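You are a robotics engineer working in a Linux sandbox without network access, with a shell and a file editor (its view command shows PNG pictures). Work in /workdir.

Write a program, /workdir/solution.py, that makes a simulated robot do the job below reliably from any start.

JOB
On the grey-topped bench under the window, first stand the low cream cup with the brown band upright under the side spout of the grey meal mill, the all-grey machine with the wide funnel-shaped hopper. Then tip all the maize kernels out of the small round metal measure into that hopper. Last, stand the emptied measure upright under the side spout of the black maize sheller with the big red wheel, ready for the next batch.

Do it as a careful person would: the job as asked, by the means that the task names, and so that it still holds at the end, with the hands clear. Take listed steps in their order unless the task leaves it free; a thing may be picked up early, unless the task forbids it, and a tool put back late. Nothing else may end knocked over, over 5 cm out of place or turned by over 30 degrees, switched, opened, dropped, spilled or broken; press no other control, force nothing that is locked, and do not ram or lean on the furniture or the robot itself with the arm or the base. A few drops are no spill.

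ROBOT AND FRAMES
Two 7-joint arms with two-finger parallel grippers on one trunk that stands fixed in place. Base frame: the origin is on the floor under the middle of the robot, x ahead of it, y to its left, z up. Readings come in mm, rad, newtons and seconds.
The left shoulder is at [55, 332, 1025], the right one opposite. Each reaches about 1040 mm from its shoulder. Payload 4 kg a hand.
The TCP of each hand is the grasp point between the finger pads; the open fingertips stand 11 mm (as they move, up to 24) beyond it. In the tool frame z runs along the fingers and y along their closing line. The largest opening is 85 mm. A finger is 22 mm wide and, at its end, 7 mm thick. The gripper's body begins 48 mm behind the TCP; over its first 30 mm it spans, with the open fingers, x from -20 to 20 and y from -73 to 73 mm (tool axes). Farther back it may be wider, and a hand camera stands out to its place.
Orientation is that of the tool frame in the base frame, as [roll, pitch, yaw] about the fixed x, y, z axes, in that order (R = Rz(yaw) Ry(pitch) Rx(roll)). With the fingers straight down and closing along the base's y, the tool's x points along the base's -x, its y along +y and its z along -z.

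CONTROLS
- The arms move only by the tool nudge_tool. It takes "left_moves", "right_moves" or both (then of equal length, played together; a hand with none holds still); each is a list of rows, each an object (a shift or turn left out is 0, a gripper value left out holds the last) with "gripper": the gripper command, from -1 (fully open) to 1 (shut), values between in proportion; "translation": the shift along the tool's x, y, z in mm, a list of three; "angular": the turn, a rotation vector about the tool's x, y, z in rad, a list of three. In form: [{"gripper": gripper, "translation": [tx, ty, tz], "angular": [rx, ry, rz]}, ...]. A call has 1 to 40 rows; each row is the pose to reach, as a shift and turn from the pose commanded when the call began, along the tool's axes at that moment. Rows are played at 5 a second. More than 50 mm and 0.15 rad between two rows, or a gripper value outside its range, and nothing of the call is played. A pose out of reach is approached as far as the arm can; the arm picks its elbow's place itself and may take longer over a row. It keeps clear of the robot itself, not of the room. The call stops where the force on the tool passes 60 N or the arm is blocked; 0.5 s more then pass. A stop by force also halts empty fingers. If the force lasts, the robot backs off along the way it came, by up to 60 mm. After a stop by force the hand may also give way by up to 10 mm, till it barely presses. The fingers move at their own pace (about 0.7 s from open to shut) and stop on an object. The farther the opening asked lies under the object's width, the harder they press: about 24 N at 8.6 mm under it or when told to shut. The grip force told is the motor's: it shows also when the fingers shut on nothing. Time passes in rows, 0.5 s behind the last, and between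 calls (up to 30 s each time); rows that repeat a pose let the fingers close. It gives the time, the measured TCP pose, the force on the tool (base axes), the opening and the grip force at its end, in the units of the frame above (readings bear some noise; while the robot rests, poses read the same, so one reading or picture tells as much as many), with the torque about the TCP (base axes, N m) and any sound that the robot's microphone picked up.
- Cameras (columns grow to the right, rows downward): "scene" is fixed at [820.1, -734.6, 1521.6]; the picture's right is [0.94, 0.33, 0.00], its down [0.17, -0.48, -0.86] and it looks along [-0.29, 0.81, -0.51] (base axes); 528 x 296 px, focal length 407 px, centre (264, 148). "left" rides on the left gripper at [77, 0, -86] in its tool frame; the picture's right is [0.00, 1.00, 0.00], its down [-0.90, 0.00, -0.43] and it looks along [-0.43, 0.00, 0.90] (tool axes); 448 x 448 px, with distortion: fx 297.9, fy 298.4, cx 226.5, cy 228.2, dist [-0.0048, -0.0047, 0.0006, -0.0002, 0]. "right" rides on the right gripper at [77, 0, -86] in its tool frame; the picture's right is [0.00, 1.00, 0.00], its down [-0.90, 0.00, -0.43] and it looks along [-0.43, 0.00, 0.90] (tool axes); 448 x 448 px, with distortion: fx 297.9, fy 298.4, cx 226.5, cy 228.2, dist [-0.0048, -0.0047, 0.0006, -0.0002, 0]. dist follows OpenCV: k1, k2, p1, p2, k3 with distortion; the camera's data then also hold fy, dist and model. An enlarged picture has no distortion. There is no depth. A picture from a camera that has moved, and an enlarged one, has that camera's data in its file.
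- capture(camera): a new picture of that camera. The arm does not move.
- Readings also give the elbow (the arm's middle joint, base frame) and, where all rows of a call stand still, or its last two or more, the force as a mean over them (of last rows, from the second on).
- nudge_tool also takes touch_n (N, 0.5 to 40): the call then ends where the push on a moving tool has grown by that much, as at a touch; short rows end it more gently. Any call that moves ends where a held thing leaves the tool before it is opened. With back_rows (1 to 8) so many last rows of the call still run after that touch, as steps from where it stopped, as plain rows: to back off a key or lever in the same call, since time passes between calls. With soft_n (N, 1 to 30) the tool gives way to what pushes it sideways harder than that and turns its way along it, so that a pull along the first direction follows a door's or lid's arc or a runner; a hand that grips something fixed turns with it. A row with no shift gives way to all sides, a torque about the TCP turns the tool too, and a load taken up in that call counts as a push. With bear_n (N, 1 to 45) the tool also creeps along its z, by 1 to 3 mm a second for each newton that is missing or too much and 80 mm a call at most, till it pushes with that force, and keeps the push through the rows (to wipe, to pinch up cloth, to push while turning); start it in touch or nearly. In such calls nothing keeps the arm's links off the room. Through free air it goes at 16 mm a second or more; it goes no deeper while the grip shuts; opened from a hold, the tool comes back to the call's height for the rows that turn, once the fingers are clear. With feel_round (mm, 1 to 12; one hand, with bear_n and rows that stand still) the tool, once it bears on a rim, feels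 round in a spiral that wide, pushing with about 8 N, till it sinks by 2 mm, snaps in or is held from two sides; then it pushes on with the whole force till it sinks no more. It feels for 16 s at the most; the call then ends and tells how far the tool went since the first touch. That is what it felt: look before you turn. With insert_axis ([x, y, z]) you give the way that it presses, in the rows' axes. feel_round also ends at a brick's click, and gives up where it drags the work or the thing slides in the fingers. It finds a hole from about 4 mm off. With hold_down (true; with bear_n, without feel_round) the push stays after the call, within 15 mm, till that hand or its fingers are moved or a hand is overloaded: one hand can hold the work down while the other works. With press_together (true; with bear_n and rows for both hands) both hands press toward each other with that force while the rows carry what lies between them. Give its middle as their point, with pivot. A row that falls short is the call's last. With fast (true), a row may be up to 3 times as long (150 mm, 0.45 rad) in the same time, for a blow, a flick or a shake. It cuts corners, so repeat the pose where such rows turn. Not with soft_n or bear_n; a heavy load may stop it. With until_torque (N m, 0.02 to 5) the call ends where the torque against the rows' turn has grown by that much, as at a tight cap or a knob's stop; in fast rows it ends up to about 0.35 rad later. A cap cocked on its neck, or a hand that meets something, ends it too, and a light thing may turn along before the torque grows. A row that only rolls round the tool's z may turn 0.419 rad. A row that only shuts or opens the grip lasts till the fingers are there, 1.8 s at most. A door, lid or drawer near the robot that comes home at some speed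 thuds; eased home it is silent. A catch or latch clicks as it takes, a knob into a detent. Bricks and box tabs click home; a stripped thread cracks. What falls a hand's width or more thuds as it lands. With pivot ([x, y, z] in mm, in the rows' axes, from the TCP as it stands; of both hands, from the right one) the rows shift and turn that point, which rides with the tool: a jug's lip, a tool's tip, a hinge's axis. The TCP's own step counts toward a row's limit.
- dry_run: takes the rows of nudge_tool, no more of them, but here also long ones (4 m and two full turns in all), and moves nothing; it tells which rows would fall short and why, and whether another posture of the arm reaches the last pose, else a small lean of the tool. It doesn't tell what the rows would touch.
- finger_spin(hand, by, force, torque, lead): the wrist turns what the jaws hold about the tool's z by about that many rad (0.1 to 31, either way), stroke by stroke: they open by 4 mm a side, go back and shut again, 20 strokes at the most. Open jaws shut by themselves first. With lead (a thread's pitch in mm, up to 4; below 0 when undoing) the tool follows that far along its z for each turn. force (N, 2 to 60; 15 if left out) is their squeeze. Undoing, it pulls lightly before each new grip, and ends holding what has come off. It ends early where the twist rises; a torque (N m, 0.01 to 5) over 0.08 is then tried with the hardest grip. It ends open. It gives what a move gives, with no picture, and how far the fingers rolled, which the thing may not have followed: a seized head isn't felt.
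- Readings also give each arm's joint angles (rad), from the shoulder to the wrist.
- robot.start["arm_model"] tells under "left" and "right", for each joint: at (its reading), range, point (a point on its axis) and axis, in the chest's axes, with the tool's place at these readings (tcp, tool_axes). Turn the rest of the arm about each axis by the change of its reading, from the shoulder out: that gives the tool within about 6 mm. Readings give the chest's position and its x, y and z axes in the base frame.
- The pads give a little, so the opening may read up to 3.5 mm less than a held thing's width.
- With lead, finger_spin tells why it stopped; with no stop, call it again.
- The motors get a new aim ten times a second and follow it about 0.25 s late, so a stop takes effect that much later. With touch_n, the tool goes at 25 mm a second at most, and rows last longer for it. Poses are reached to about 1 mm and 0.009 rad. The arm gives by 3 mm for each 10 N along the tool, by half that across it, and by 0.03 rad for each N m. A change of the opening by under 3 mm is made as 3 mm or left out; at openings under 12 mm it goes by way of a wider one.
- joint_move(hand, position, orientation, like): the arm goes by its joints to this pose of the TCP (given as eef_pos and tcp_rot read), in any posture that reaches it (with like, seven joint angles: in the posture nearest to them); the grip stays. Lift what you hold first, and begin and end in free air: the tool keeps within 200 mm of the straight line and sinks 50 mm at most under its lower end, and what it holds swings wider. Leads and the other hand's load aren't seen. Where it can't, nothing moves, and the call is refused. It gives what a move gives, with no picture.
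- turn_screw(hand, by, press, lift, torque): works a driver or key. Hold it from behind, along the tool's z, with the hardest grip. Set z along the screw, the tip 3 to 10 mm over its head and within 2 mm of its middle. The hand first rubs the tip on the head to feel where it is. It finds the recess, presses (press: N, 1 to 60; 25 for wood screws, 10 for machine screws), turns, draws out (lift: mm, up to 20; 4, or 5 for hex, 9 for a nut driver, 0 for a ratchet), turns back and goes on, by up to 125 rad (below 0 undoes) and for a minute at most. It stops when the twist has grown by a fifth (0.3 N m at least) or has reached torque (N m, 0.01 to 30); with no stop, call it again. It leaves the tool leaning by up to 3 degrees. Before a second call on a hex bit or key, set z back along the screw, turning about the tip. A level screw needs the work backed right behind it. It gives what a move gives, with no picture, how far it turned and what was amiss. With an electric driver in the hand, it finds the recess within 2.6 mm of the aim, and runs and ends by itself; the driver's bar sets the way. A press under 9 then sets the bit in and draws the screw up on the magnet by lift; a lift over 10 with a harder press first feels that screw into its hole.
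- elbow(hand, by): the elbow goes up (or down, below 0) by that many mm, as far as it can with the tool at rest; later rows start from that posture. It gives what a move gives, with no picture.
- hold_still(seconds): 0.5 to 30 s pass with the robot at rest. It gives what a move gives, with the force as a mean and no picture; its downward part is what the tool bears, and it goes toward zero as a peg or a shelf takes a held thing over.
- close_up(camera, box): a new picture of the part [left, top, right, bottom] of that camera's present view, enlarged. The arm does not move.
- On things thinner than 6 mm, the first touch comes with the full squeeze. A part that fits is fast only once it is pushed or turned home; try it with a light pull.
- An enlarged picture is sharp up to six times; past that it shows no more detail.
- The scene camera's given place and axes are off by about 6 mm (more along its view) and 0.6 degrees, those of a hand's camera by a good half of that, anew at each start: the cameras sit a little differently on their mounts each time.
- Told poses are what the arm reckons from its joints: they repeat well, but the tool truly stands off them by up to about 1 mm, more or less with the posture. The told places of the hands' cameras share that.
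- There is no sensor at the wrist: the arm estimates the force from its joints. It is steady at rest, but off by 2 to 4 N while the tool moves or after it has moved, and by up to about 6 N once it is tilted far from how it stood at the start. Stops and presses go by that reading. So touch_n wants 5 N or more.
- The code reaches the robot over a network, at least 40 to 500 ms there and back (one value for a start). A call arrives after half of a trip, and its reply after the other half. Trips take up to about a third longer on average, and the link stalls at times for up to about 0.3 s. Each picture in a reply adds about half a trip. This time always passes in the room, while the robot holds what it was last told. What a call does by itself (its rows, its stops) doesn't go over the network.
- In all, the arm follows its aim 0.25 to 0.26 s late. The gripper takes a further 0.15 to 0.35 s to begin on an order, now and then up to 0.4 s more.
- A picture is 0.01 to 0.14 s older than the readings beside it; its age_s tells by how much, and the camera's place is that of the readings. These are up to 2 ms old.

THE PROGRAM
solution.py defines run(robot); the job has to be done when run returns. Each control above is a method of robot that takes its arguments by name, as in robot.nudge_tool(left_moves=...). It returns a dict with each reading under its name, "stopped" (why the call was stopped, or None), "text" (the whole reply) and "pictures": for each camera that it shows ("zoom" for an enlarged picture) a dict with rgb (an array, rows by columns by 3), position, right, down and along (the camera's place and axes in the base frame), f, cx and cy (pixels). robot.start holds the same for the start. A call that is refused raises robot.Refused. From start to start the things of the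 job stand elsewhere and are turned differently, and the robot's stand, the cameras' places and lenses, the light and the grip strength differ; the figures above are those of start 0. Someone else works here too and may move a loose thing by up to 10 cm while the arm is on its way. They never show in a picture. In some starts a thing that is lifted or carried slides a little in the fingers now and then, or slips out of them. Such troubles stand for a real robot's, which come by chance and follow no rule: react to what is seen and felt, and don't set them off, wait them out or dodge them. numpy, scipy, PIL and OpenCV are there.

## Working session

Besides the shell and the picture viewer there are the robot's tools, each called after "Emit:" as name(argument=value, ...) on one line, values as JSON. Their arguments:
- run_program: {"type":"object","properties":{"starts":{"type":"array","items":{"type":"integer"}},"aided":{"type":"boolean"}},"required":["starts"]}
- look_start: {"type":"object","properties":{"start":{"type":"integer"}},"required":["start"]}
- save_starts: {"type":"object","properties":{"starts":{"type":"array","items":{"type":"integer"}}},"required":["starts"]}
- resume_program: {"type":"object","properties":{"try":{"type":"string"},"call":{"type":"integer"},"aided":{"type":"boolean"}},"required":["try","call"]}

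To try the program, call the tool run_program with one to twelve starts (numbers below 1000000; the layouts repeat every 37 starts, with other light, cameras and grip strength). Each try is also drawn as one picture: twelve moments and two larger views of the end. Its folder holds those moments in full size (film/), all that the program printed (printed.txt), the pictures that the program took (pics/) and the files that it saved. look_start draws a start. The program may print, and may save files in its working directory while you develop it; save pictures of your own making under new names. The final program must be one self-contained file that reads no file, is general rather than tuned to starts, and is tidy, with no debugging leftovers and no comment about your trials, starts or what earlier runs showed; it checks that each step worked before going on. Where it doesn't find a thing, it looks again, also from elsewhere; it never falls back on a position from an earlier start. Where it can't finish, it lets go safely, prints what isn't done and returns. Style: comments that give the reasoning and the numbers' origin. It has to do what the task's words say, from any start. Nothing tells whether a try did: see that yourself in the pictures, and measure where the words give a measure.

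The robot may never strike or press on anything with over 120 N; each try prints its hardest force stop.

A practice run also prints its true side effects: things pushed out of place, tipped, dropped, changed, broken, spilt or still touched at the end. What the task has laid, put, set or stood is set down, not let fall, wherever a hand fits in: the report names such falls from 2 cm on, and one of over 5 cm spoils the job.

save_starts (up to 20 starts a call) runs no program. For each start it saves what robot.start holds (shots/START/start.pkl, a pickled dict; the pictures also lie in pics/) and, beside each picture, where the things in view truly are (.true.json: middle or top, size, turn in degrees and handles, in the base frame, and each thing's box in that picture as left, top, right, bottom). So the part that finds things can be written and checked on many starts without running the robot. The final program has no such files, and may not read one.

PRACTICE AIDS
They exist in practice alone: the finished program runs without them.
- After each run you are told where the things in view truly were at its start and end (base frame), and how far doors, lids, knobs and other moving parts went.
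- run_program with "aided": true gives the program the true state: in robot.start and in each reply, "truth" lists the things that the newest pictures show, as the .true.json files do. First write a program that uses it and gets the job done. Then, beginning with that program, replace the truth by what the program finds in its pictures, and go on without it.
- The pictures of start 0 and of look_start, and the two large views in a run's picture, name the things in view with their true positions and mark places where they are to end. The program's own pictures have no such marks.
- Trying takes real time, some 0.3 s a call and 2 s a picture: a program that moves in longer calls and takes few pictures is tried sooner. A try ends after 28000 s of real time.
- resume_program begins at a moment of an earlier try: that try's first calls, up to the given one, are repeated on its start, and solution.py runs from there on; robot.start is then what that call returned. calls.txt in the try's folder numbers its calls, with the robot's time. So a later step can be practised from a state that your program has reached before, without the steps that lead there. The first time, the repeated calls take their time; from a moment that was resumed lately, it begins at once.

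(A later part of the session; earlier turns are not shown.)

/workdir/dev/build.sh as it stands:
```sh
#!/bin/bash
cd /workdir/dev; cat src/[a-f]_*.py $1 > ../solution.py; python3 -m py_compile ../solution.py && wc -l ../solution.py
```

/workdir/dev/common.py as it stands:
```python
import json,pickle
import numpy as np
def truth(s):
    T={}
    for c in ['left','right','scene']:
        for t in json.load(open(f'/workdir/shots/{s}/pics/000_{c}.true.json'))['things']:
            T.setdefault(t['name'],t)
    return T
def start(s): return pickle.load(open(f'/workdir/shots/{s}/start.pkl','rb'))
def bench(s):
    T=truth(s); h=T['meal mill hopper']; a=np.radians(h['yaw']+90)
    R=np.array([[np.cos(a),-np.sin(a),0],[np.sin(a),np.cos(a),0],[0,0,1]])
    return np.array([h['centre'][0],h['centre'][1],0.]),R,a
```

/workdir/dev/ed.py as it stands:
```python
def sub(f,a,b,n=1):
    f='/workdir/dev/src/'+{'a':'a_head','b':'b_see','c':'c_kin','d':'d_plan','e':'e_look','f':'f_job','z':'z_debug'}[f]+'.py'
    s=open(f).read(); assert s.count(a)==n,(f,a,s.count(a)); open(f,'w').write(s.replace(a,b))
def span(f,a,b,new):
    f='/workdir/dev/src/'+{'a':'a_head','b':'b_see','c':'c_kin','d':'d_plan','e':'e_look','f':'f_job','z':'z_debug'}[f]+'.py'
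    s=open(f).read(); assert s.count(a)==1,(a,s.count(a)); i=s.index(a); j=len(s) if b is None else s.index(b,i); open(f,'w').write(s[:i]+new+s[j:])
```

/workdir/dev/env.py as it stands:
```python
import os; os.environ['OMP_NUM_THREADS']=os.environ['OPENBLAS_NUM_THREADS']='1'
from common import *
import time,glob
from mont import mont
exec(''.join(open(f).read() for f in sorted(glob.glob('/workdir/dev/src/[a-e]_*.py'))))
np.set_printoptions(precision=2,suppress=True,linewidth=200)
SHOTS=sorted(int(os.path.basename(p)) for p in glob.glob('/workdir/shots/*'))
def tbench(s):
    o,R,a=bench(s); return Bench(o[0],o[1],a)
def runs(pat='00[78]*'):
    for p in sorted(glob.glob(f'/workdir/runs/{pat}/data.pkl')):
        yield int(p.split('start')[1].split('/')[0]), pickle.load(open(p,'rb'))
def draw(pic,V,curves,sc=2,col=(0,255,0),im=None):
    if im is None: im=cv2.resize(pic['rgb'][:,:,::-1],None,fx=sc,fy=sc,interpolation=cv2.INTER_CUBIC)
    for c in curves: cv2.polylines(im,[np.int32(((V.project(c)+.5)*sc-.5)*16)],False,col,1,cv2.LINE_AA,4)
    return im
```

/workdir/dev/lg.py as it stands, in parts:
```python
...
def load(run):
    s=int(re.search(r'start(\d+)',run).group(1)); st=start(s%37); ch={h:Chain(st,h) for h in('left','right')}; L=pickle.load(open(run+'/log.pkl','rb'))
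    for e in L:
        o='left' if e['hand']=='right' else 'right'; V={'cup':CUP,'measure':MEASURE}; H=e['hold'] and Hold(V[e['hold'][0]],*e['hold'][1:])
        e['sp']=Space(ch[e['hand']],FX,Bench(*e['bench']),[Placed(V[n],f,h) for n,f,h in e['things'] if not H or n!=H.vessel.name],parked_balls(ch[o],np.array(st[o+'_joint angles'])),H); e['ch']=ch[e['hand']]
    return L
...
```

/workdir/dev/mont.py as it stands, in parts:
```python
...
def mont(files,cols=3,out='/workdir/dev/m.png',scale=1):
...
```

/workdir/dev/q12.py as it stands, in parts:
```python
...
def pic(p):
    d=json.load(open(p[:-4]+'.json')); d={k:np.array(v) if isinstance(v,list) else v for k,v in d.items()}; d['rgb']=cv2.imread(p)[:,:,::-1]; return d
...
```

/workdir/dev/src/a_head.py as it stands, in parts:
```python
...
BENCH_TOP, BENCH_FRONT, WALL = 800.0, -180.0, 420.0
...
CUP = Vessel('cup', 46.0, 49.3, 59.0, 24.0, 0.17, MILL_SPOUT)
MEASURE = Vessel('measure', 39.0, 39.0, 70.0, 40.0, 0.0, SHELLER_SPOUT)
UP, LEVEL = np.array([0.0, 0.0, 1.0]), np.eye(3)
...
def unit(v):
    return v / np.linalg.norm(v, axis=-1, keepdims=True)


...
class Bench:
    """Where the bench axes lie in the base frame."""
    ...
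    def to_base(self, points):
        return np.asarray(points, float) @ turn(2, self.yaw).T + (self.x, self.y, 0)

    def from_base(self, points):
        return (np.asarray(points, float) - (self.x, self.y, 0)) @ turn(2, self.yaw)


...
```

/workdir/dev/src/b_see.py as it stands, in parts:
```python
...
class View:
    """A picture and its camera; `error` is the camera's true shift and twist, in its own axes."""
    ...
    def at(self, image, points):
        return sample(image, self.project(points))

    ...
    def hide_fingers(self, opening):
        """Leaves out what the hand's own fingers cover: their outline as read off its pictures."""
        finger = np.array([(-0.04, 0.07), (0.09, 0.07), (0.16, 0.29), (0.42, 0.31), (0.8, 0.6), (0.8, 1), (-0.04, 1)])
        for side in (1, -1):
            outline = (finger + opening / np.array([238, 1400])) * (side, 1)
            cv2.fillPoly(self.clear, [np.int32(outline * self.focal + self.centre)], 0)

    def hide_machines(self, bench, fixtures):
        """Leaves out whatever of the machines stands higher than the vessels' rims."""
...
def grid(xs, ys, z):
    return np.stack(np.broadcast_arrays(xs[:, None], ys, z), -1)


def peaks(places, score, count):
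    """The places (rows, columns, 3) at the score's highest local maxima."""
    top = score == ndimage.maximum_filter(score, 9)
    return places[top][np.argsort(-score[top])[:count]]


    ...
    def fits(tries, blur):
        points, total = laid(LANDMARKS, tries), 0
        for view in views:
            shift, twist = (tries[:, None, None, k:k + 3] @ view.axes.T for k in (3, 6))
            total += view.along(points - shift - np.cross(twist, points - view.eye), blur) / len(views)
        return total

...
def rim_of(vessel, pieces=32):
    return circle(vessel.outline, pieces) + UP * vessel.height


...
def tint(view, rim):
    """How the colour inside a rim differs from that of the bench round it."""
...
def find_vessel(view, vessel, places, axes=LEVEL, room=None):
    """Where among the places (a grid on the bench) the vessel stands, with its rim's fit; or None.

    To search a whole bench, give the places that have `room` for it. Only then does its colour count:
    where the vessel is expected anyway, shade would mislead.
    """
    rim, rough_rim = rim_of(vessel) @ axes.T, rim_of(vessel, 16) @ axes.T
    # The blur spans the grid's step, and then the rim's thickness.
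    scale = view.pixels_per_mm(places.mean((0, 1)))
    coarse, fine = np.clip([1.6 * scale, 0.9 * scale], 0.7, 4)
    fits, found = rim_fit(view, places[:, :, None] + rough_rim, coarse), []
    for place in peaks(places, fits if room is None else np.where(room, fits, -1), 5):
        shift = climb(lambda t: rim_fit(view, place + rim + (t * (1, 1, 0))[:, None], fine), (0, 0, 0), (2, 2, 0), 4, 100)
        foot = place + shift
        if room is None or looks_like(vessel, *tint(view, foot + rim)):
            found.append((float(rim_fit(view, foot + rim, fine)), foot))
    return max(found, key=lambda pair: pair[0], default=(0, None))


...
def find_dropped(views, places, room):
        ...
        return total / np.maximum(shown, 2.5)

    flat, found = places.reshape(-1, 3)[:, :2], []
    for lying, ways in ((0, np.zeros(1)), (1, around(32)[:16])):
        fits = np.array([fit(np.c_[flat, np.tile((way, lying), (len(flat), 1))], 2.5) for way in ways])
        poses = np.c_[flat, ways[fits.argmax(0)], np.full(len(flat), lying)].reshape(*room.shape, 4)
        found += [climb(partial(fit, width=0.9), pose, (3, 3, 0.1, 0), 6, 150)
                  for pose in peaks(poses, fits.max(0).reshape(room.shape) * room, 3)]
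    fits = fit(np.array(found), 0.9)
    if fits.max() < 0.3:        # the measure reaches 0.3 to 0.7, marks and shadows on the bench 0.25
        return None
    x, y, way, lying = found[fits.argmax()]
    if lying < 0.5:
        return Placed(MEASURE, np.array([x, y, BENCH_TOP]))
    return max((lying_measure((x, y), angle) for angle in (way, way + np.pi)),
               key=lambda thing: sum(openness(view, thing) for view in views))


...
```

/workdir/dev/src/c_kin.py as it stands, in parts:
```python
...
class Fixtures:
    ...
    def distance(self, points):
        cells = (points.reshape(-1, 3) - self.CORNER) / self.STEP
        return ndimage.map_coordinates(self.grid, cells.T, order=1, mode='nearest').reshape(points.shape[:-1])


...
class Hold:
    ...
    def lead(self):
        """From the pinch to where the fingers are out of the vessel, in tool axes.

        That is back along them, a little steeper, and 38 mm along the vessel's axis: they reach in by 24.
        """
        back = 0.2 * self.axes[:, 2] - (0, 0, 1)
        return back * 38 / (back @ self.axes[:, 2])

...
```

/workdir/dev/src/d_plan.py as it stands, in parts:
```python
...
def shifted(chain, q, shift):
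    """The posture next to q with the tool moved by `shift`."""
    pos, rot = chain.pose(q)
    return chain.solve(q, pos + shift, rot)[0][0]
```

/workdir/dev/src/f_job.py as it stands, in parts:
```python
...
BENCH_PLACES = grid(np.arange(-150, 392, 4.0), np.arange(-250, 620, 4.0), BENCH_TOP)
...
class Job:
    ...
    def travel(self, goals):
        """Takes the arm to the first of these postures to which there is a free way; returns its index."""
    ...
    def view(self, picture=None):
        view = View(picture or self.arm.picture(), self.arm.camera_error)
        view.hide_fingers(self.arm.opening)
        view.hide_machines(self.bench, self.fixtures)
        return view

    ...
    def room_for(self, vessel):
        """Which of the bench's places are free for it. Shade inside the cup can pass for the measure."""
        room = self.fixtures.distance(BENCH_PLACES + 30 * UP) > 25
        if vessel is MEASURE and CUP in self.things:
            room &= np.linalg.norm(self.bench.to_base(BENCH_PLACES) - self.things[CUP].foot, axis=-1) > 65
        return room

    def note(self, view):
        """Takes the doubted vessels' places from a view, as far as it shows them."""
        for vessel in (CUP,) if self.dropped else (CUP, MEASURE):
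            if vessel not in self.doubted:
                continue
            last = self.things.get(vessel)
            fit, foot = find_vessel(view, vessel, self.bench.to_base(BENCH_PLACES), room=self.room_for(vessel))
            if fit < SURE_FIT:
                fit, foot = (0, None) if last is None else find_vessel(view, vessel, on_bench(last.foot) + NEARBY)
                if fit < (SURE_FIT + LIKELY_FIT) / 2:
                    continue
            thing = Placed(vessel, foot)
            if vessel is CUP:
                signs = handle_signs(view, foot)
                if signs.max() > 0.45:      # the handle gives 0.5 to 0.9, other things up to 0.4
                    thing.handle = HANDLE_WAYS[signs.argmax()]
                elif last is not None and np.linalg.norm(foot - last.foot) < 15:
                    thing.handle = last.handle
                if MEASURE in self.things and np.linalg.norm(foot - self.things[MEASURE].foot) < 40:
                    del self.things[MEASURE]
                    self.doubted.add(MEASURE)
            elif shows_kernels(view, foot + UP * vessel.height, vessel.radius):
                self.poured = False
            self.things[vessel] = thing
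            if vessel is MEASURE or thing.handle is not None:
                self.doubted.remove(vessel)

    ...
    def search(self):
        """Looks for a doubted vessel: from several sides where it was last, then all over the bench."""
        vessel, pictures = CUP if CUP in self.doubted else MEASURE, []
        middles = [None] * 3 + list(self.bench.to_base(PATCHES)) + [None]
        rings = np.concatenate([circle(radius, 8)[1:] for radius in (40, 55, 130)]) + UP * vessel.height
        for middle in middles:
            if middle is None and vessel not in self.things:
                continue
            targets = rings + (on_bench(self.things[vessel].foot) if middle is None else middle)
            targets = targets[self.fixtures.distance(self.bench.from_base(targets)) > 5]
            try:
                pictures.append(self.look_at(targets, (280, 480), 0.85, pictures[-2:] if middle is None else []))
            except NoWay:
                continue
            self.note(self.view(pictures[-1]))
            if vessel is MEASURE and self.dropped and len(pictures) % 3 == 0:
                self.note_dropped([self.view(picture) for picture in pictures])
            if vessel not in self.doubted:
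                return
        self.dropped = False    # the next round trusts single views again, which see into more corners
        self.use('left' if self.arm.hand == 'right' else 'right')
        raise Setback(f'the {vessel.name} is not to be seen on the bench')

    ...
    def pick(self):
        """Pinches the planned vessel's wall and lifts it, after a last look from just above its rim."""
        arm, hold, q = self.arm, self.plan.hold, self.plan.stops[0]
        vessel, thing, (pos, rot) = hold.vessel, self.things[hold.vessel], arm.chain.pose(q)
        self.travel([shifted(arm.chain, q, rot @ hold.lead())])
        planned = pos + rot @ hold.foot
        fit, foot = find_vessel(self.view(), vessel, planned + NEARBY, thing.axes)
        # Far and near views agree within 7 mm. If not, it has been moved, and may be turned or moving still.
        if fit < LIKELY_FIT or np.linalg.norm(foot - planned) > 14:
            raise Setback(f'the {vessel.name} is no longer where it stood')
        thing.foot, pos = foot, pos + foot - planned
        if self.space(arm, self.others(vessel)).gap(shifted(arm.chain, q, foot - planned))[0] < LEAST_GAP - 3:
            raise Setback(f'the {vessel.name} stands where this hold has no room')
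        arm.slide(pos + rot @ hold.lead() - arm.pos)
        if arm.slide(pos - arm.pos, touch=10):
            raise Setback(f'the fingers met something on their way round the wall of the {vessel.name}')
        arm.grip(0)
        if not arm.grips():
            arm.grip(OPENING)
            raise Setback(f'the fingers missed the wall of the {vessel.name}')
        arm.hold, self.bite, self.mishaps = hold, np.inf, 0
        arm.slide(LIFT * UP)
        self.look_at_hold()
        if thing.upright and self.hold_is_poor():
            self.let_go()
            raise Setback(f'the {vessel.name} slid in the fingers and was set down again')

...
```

Emit:
run_program(starts=[0,9,6])

```text
start 0: the program ran to its end; ended at 305 s after 184 calls; force stops 0; side effects: none; picture: runs/023_start0/film.png
truly, at the start (base frame, mm): cider cup middle [913.0, 289.0, 829.0], turned -67.0 degrees; meal mill cup spot top [650.0, 32.0, 800.0], turned -90.0 degrees; maize measure middle [739.0, 434.0, 835.0], turned 61.0 degrees; meal mill hopper middle [650.0, 150.0, 1029.0], turned -90.0 degrees; sheller cup spot top [650.0, 400.0, 800.0], turned -90.0 degrees; sheller crank middle [588.0, 540.0, 945.0], turned to -0.0 degrees (shut 0.0, open 360.0); meal mill crank middle [545.0, 150.0, 875.0], turned to 0.0 degrees (shut 0.0, open 360.0); sausage filler crank middle [528.0, -150.0, 862.0], turned to 0.0 degrees (shut 0.0, open 360.0); egg middle [528.0, -610.0, 824.0], turned -13.0 degrees
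truly, at the end (base frame, mm): cider cup middle [663.0, 23.0, 829.0], turned -31.0 degrees; meal mill cup spot top [650.0, 32.0, 800.0], turned -90.0 degrees; maize measure middle [653.0, 397.0, 835.0], turned -36.0 degrees; meal mill hopper middle [650.0, 150.0, 1029.0], turned -90.0 degrees; sheller crank middle [588.0, 540.0, 945.0], turned to -0.0 degrees (shut 0.0, open 360.0); meal mill crank middle [545.0, 150.0, 875.0], turned to 0.0 degrees (shut 0.0, open 360.0); sausage filler crank middle [528.0, -150.0, 862.0], turned to 0.0 degrees (shut 0.0, open 360.0); egg middle [528.0, -610.0, 824.0], turned -13.0 degrees
truly, parts that move: sheller crank turns from 0 (shut) to 360 (open) degrees: -0 at the start, -0 to -0 on the way, -0 at the end; meal mill crank turns from 0 (shut) to 360 (open) degrees: 0 at the start, 0 to 0 on the way, 0 at the end; sausage filler crank turns from 0 (shut) to 360 (open) degrees: 0 at the start, 0 to 0 on the way, 0 at the end
Setback: laid down.
The job is done.

start 9: the program ran to its end; ended at 268 s after 164 calls; force stops 0; side effects: none; picture: runs/023_start9/film.png
truly, at the start (base frame, mm): cider cup middle [763.0, 60.0, 829.0], turned -40.0 degrees; meal mill cup spot top [650.0, -168.0, 800.0], turned -90.0 degrees; maize measure middle [967.0, 88.0, 835.0], turned -71.0 degrees; meal mill hopper middle [650.0, -50.0, 1029.0], turned -90.0 degrees; sheller cup spot top [650.0, 200.0, 800.0], turned -90.0 degrees; sheller crank middle [588.0, 340.0, 945.0], turned to -0.0 degrees (shut 0.0, open 360.0); sausage filler crank middle [528.0, -350.0, 862.0], turned to 0.0 degrees (shut 0.0, open 360.0); meal mill crank middle [545.0, -50.0, 875.0], turned to 0.0 degrees (shut 0.0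, open 360.0)
truly, at the end (base frame, mm): cider cup middle [661.0, -174.0, 829.0], turned -24.0 degrees; meal mill cup spot top [650.0, -168.0, 800.0], turned -90.0 degrees; maize measure middle [651.0, 203.0, 835.0], turned -9.0 degrees; meal mill hopper middle [650.0, -50.0, 1029.0], turned -90.0 degrees; sheller crank middle [588.0, 340.0, 945.0], turned to -0.0 degrees (shut 0.0, open 360.0); sausage filler crank middle [528.0, -350.0, 862.0], turned to 0.0 degrees (shut 0.0, open 360.0); meal mill crank middle [545.0, -50.0, 875.0], turned to 0.0 degrees (shut 0.0, open 360.0)
truly, parts that move: sheller crank turns from 0 (shut) to 360 (open) degrees: -0 at the start, -0 to -0 on the way, -0 at the end; sausage filler crank turns from 0 (shut) to 360 (open) degrees: 0 at the start, 0 to 0 on the way, 0 at the end; meal mill crank turns from 0 (shut) to 360 (open) degrees: 0 at the start, 0 to 0 on the way, 0 at the end
Setback: laid down.
The job is done.

start 6: the program ran to its end; ended at 486 s after 247 calls; force stops 0; side effects: none; picture: runs/023_start6/film.png
truly, at the start (base frame, mm): cider cup middle [821.0, -499.0, 829.0], turned -24.0 degrees; meal mill cup spot top [482.0, -437.0, 800.0], turned -135.0 degrees; maize measure middle [816.0, -287.0, 835.0], turned 68.0 degrees; meal mill hopper middle [566.0, -354.0, 1029.0], turned -135.0 degrees; sheller cup spot top [742.0, -177.0, 800.0], turned -135.0 degrees; meal mill crank middle [491.0, -279.0, 875.0], turned to 0.0 degrees (shut 0.0, open 360.0); sausage filler crank middle [267.0, -479.0, 862.0], turned to 0.0 degrees (shut 0.0, open 360.0)
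truly, at the end (base frame, mm): cider cup middle [481.0, -444.0, 829.0], turned -89.0 degrees; meal mill cup spot top [482.0, -437.0, 800.0], turned -135.0 degrees; maize measure middle [670.0, -110.0, 835.0], turned 53.0 degrees; meal mill hopper middle [566.0, -354.0, 1029.0], turned -135.0 degrees; sheller cup spot top [742.0, -177.0, 800.0], turned -135.0 degrees; meal mill crank middle [491.0, -279.0, 875.0], turned to 0.0 degrees (shut 0.0, open 360.0); sausage filler crank middle [267.0, -479.0, 862.0], turned to 0.0 degrees (shut 0.0, open 360.0)
truly, parts that move: meal mill crank turns from 0 (shut) to 360 (open) degrees: 0 at the start, 0 to 0 on the way, 0 at the end; sausage filler crank turns from 0 (shut) to 360 (open) degrees: 0 at the start, 0 to 0 on the way, 0 at the end; sheller crank turns from 0 (shut) to 360 (open) degrees: -0 at the start, -0 to -0 on the way, -0 at the end; store first window turns from 0 (shut) to 40 (open) degrees: 0 at the start, 0 to 0 on the way, 0 at the end
Setback: laid down.
Setback: the measure is no longer where it stood.
Setback: the measure is no longer where it stood.
Setback: the measure is no longer where it stood.
Setback: the measure is no longer where it stood.
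Setback: the measure is no longer where it stood.
Setback: the measure is no longer where it stood.
Setback: the measure is no longer where it stood.
Setback: the measure is no longer where it stood.
Setback: the measure is no longer where it stood.
Setback: the measure is no longer where it stood.
Setback: the measure is no longer where it stood.
Setback: the measure is no longer where it stood.
Setback: the measure is no longer where it stood.
Setback: the measure is no longer where it stood.
Not done: tip the kernels into the hopper.
```

```bash
cd /workdir/runs; for r in 023_start0 023_start9 023_start6; do echo == $r; sed -n '/LAID/,$p' $r/dbg.txt | cut -c1-100 | head -24; done; cd ../dev; python3 lg.py ../runs/023*
```

```text
== 023_start0
 191 LAID at [170, -5] -106
 199 SETBACK laid down
 238 search c[-2,-119]-34 m[188,54]
 238 choose measure left lean 48 to [0, 250] val 44 2s
 264   hold [ 1 -2 -1] unseen
 270 placed c[-2,-119]-34 m[2,249]
 285 search c[0,-122]-33 m[2,249]?
 291 search c[0,-122]-33 m[2,245]
== 023_start9
 161 LAID at [300, 60] 128
 169 SETBACK laid down
 197 search c[-3,-120]-24 m[312,64]L135
 197 choose measure left lean 56 to [0, 250] val 44 2s
 235 placed c[-3,-120]-24 m[1,252]
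 250 search c[-4,-121]-24 m[1,249]
== 023_start6
 169 LAID at [235, 190] -107
 176 SETBACK laid down
 208 search c[-4,-119]-43 m[282,208]L-152
 255 turned right c[-4,-119]-43 m[179,91]L105?
 255 SETBACK replan
 287 search c[-4,-119]-43 m[181,90]L107
 287 choose measure right lean 70 to [0, 250] val 33 1s
 295 refused
 315     w 10.5 > 8.6 z 58
 315   hold [ 2  0 10] bite 17
 326   hold [2 1 7] bite 17
 333 placed c[-4,-119]-43 m[-3,252]
 350 search c[-2,-119]-44 m[256,238]
 350 choose measure right lean 63 to [0, 250] val 64 4s
 363 SETBACK the measure is no longer where it stood
 368 search c[-2,-119]-44 m[1,252]
 368 choose measure right lean 70 to [0, 250] val 49 7s
 385 SETBACK the measure is no longer where it stood
 385 choose measure right lean 70 to [0, 250] val 51 7s
 393 SETBACK the measure is no longer where it stood
 393 choose measure right lean 70 to [0, 250] val 51 7s
 401 SETBACK the measure is no longer where it stood
 401 choose measure right lean 70 to [0, 250] val 51 7s
 410 SETBACK the measure is no longer where it stood
s/023_start6 t224 r None dur 1.9/1.5 dev 0.12 gap 15/-4/-4 slack 0.21 
s/023_start6 t237 r None dur 3.4/3.1 dev 0.05 gap -5/-5/21 slack 0.26 
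s/023_start6 t257 r None dur 2.0/2.4 dev 0.01 gap -8/-8/57 slack 0.35 
s/023_start6 t295 r None dur 0.0/3.2 dev 0.70 gap 63/63/63 slack 0.46 it found no way there; nothing moved
s/023_start6 t315 r measure dur 2.0/1.7 dev 0.02 gap -9/-9/27 slack 0.54 
s/023_start6 t322 r measure dur 1.7/2.0 dev 0.01 gap 4/1/49 slack 0.56 
s/023_start9 t97 l None dur 1.8/2.0 dev 0.30 gap 63/63/64 slack 1.10 
      [ 0.14  0.89 -0.32  1.23 -0.14 -0.05  0.22] 
      [ 0.22  0.95 -0.14  1.13  0.12  0.04 -0.1 ] 
      [ 0.23  0.95 -0.13  1.14 -0.17  0.04  0.18]
```

View /workdir/runs/023_start6/film.png

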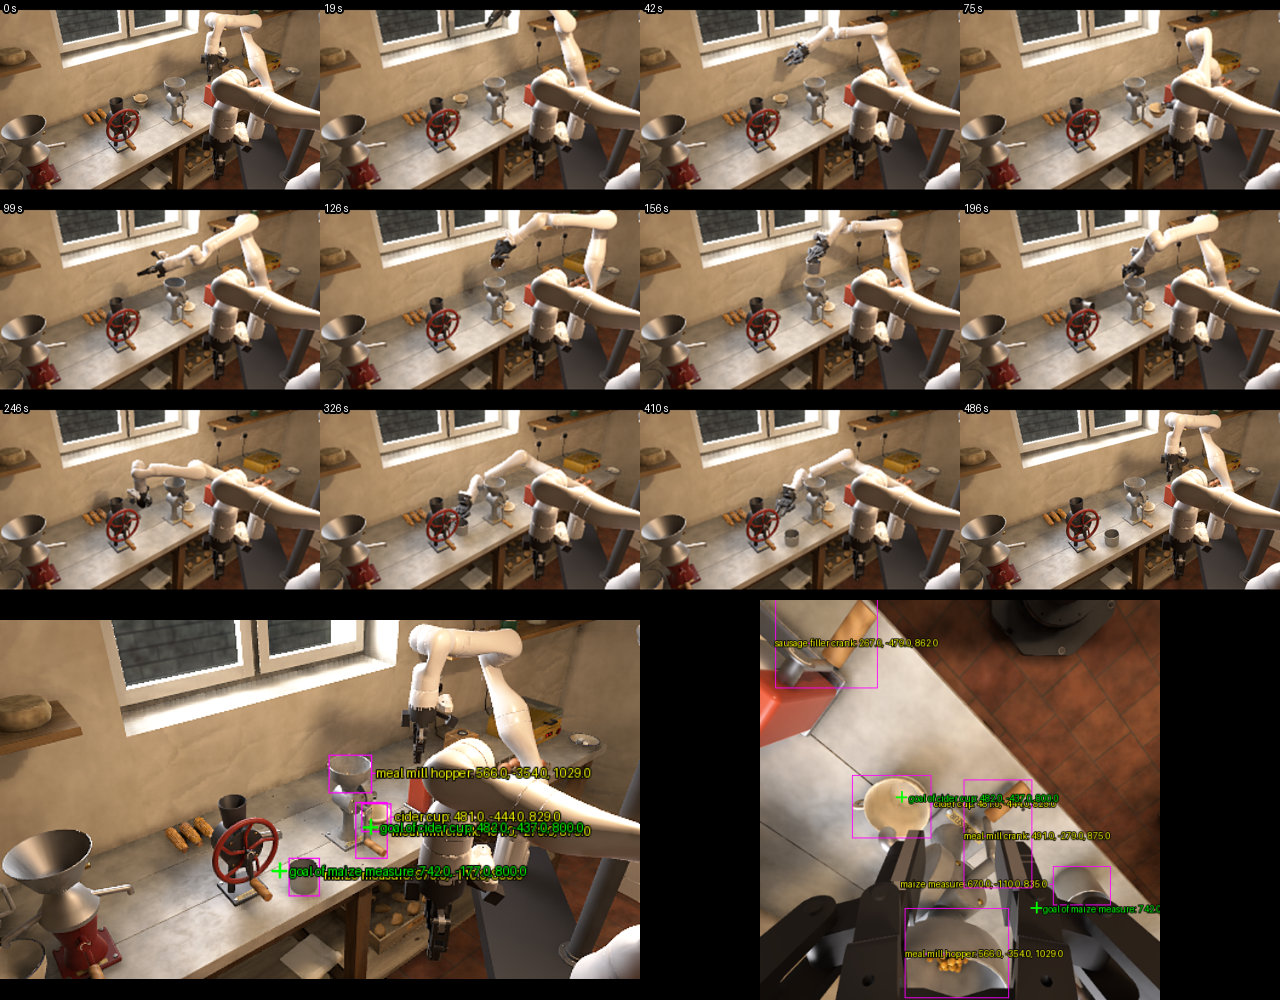

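```bash
cd /workdir/dev; cat > q20.py <<'E'
from q18 import *
run='../runs/023_start6'; L=load(run); B=Bench(*L[-1]['bench']); P0=grid(np.arange(-150,392,4.),np.arange(-250,620,4.),BENCH_TOP); PL=B.to_base(P0); ims=[]; room=FX.distance(P0+30*UP)>25
C=[l.split() for l in open(run+'/calls.txt')]; Ps=[p for p in sorted(glob.glob(run+'/pics/*.png')) if '/000_' not in p]; caps=[float(c[1]) for c in C if c[3]=='capture']
for t,p in zip(caps,Ps):
    if not 336<t<390: continue
    P=pic(p); V=View(P); V.hide_fingers(85); V.hide_machines(B,FX); o=[]; im=P['rgb'][...,::-1].copy()
    for v in (MEASURE,):
        f,x=find_vessel(V,v,PL,room=room)
        if x is not None: o+=[v.name,round(f,2),B.from_base(x)[:2].round(),tint(V,x+rim_of(v)),V.at(V.clear,x+rim_of(v)).mean()]; im=draw(P,V,[x+rim_of(v)],1,im=im)
    print(t,p[-13:],*o); ims.append(im)
mont(ims[:5],5,scale=.6)
E
python3 q20.py
```

```text
341.2 232_right.png measure 0.81 [ -3. 255.] [-0.56  0.03  0.02] 0.9535985
349.7 239_right.png measure 0.67 [258. 247.] [-0.38  0.26  0.5 ] 0.5151515
363.2 246_right.png measure 0.34 [ 98. 606.] [-0.43  0.66 -0.04] 0.54545456
368.1 249_right.png measure 0.87 [ -4. 256.] [-0.3  -0.02 -0.05] 1.0
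385.1 260_right.png measure 0.73 [-102.  244.] [-0.25 -0.07 -0.1 ] 0.72727275
```

View /workdir/dev/m.png

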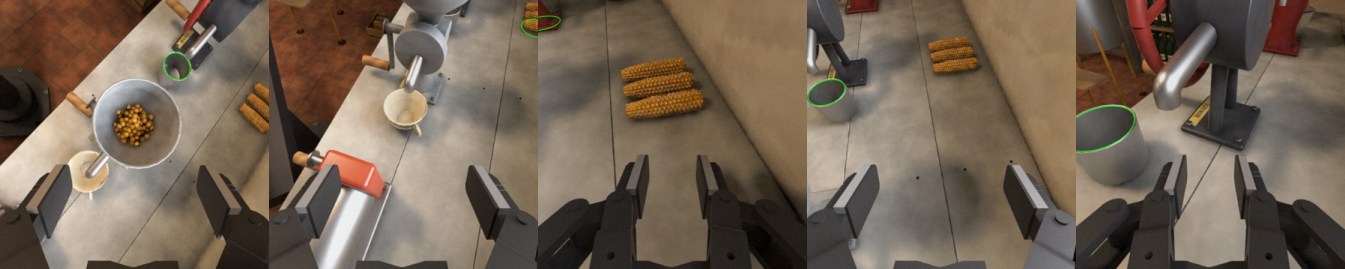

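```bash
cd /workdir/dev; cat > e1.py <<'E'
from ed import *
sub('f','''    def note(self, view):
        """Takes the doubted vessels' places from a view, as far as it shows them."""
        for vessel in (CUP,) if self.dropped else (CUP, MEASURE):
            if vessel not in self.doubted:
                continue
            last = self.things.get(vessel)
            fit, foot = find_vessel(view, vessel, self.bench.to_base(BENCH_PLACES), room=self.room_for(vessel))
''','''    def note(self, view, lost=None):
        """Takes the doubted vessels' places from a view, as far as it shows them.

        Unless it is `lost`, a vessel is sought only as far from its last place as somebody may have moved it.
        """
        places = self.bench.to_base(BENCH_PLACES)
        steep = unit(view.eye - places)[..., 2] > 0.55      # seen flatter, any two lines may pass for a rim
        for vessel in (CUP,) if self.dropped else (CUP, MEASURE):
            if vessel not in self.doubted:
                continue
            last, room = self.things.get(vessel), self.room_for(vessel) & steep
            if last is not None and vessel is not lost:
                room &= np.linalg.norm(places - last.foot, axis=-1) < 135
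            fit, foot = find_vessel(view, vessel, places, room=room)
''')
sub('f','''            self.note(self.view(pictures[-1]))
''','''            self.note(self.view(pictures[-1]), None if middle is None else vessel)
''')
sub('f','''        self.travel([shifted(arm.chain, q, rot @ hold.lead())])
        planned''','''        self.travel([shifted(arm.chain, q, rot @ hold.lead())])
        self.doubted.add(vessel)
        planned''')
sub('f','''        arm.hold, self.bite, self.mishaps = hold, np.inf, 0
''','''        arm.hold, self.bite, self.mishaps = hold, np.inf, 0
        self.doubted.remove(vessel)
''')
sub('b','''    for place in peaks(places, fits if room is None else np.where(room, fits, -1), 5):
''','''    for place in peaks(places, fits if room is None else fits * room, 5):
''')
sub('b','''    top = score == ndimage.maximum_filter(score, 9)
''','''    top = (score == ndimage.maximum_filter(score, 9)) & (score > 0)
''')
sub('b','''    fits = fit(np.array(found), 0.9)
    if fits.max() < 0.3: ''','''    fits = fit(np.reshape(found, (-1, 4)), 0.9)
    if fits.max(initial=0) < 0.3: ''')
E
python3 e1.py; ./build.sh; ls; grep -n "peaks(" src/*.py
```

```text
1663 ../solution.py
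aided_v1.py
build.sh
common.py
data.pkl
e1.py
ed.py
env.py
fake.py
inhand.pkl
kin.py
lg.py
lib0.py
m.png
m2.png
mont.py
ov.py
p1.py
p10.py
p11.py
p2.py
p3.py
p4.py
p5.py
p6.py
p7.py
p8.py
p9.py
q1.py
q10.py
q11.py
q12.py
q13.py
q14.py
q15.py
q16.py
q17.py
q18.py
q19.py
q2.py
q20.py
q21.py
q22.py
q3.py
q4.py
q5.py
q6.py
q7.py
q8.py
q9.py
rect.py
res.py
s5.py
sim.py
solids.py
src
src_bak1
study.py
study2.py
study3.py
study4.py
survey.pkl
t1.py
t2.py
t3.py
tab.py
src/b_see.py:94:def peaks(places, score, count):
src/b_see.py:138:    rims = peaks(places, view.along(places[:, :, None] + circle(HOPPER_RADIUS - 1, 20), 0.8), 12)
src/b_see.py:212:    for place in peaks(places, fits if room is None else fits * room, 5):
src/b_see.py:258:                  for pose in peaks(poses, fits.max(0).reshape(room.shape) * room, 3)]
```

```bash
cd /workdir/dev; ./build.sh src/z_debug.py; cp -r src src_bak2; (python3 sim.py -m -s > sim_all.txt 2>&1 &) ; sleep 575; wc -l sim_all.txt
```

```text
1711 ../solution.py
37 sim_all.txt
```

```bash
cd /workdir/dev; for i in $(seq 57); do [ $(wc -l < sim_all.txt) -ge 37 ] && break; sleep 10; done; wc -l sim_all.txt; grep -E "FAIL|CRASH" sim_all.txt | cut -c1-600; grep -o "Setback: [^;]*" sim_all.txt | sort | uniq -c; grep -o " T[0-9]*" sim_all.txt | tr -d '\n'
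```

```text
37 sim_all.txt
     28 Setback: the cup has slipped out of the fingers.
     13 Setback: the cup is no longer where it stood.
      7 Setback: the measure has slipped out of the fingers.
     18 Setback: the measure is no longer where it stood.
 T201 T304 T257 T207 T197 T283 T274 T237 T276 T269 T320 T224 T255 T229 T234 T215 T307 T248 T208 T207 T307 T260 T258 T308 T259 T274 T251 T209 T226 T327 T226 T230 T288 T243 T209 T253 T214
```

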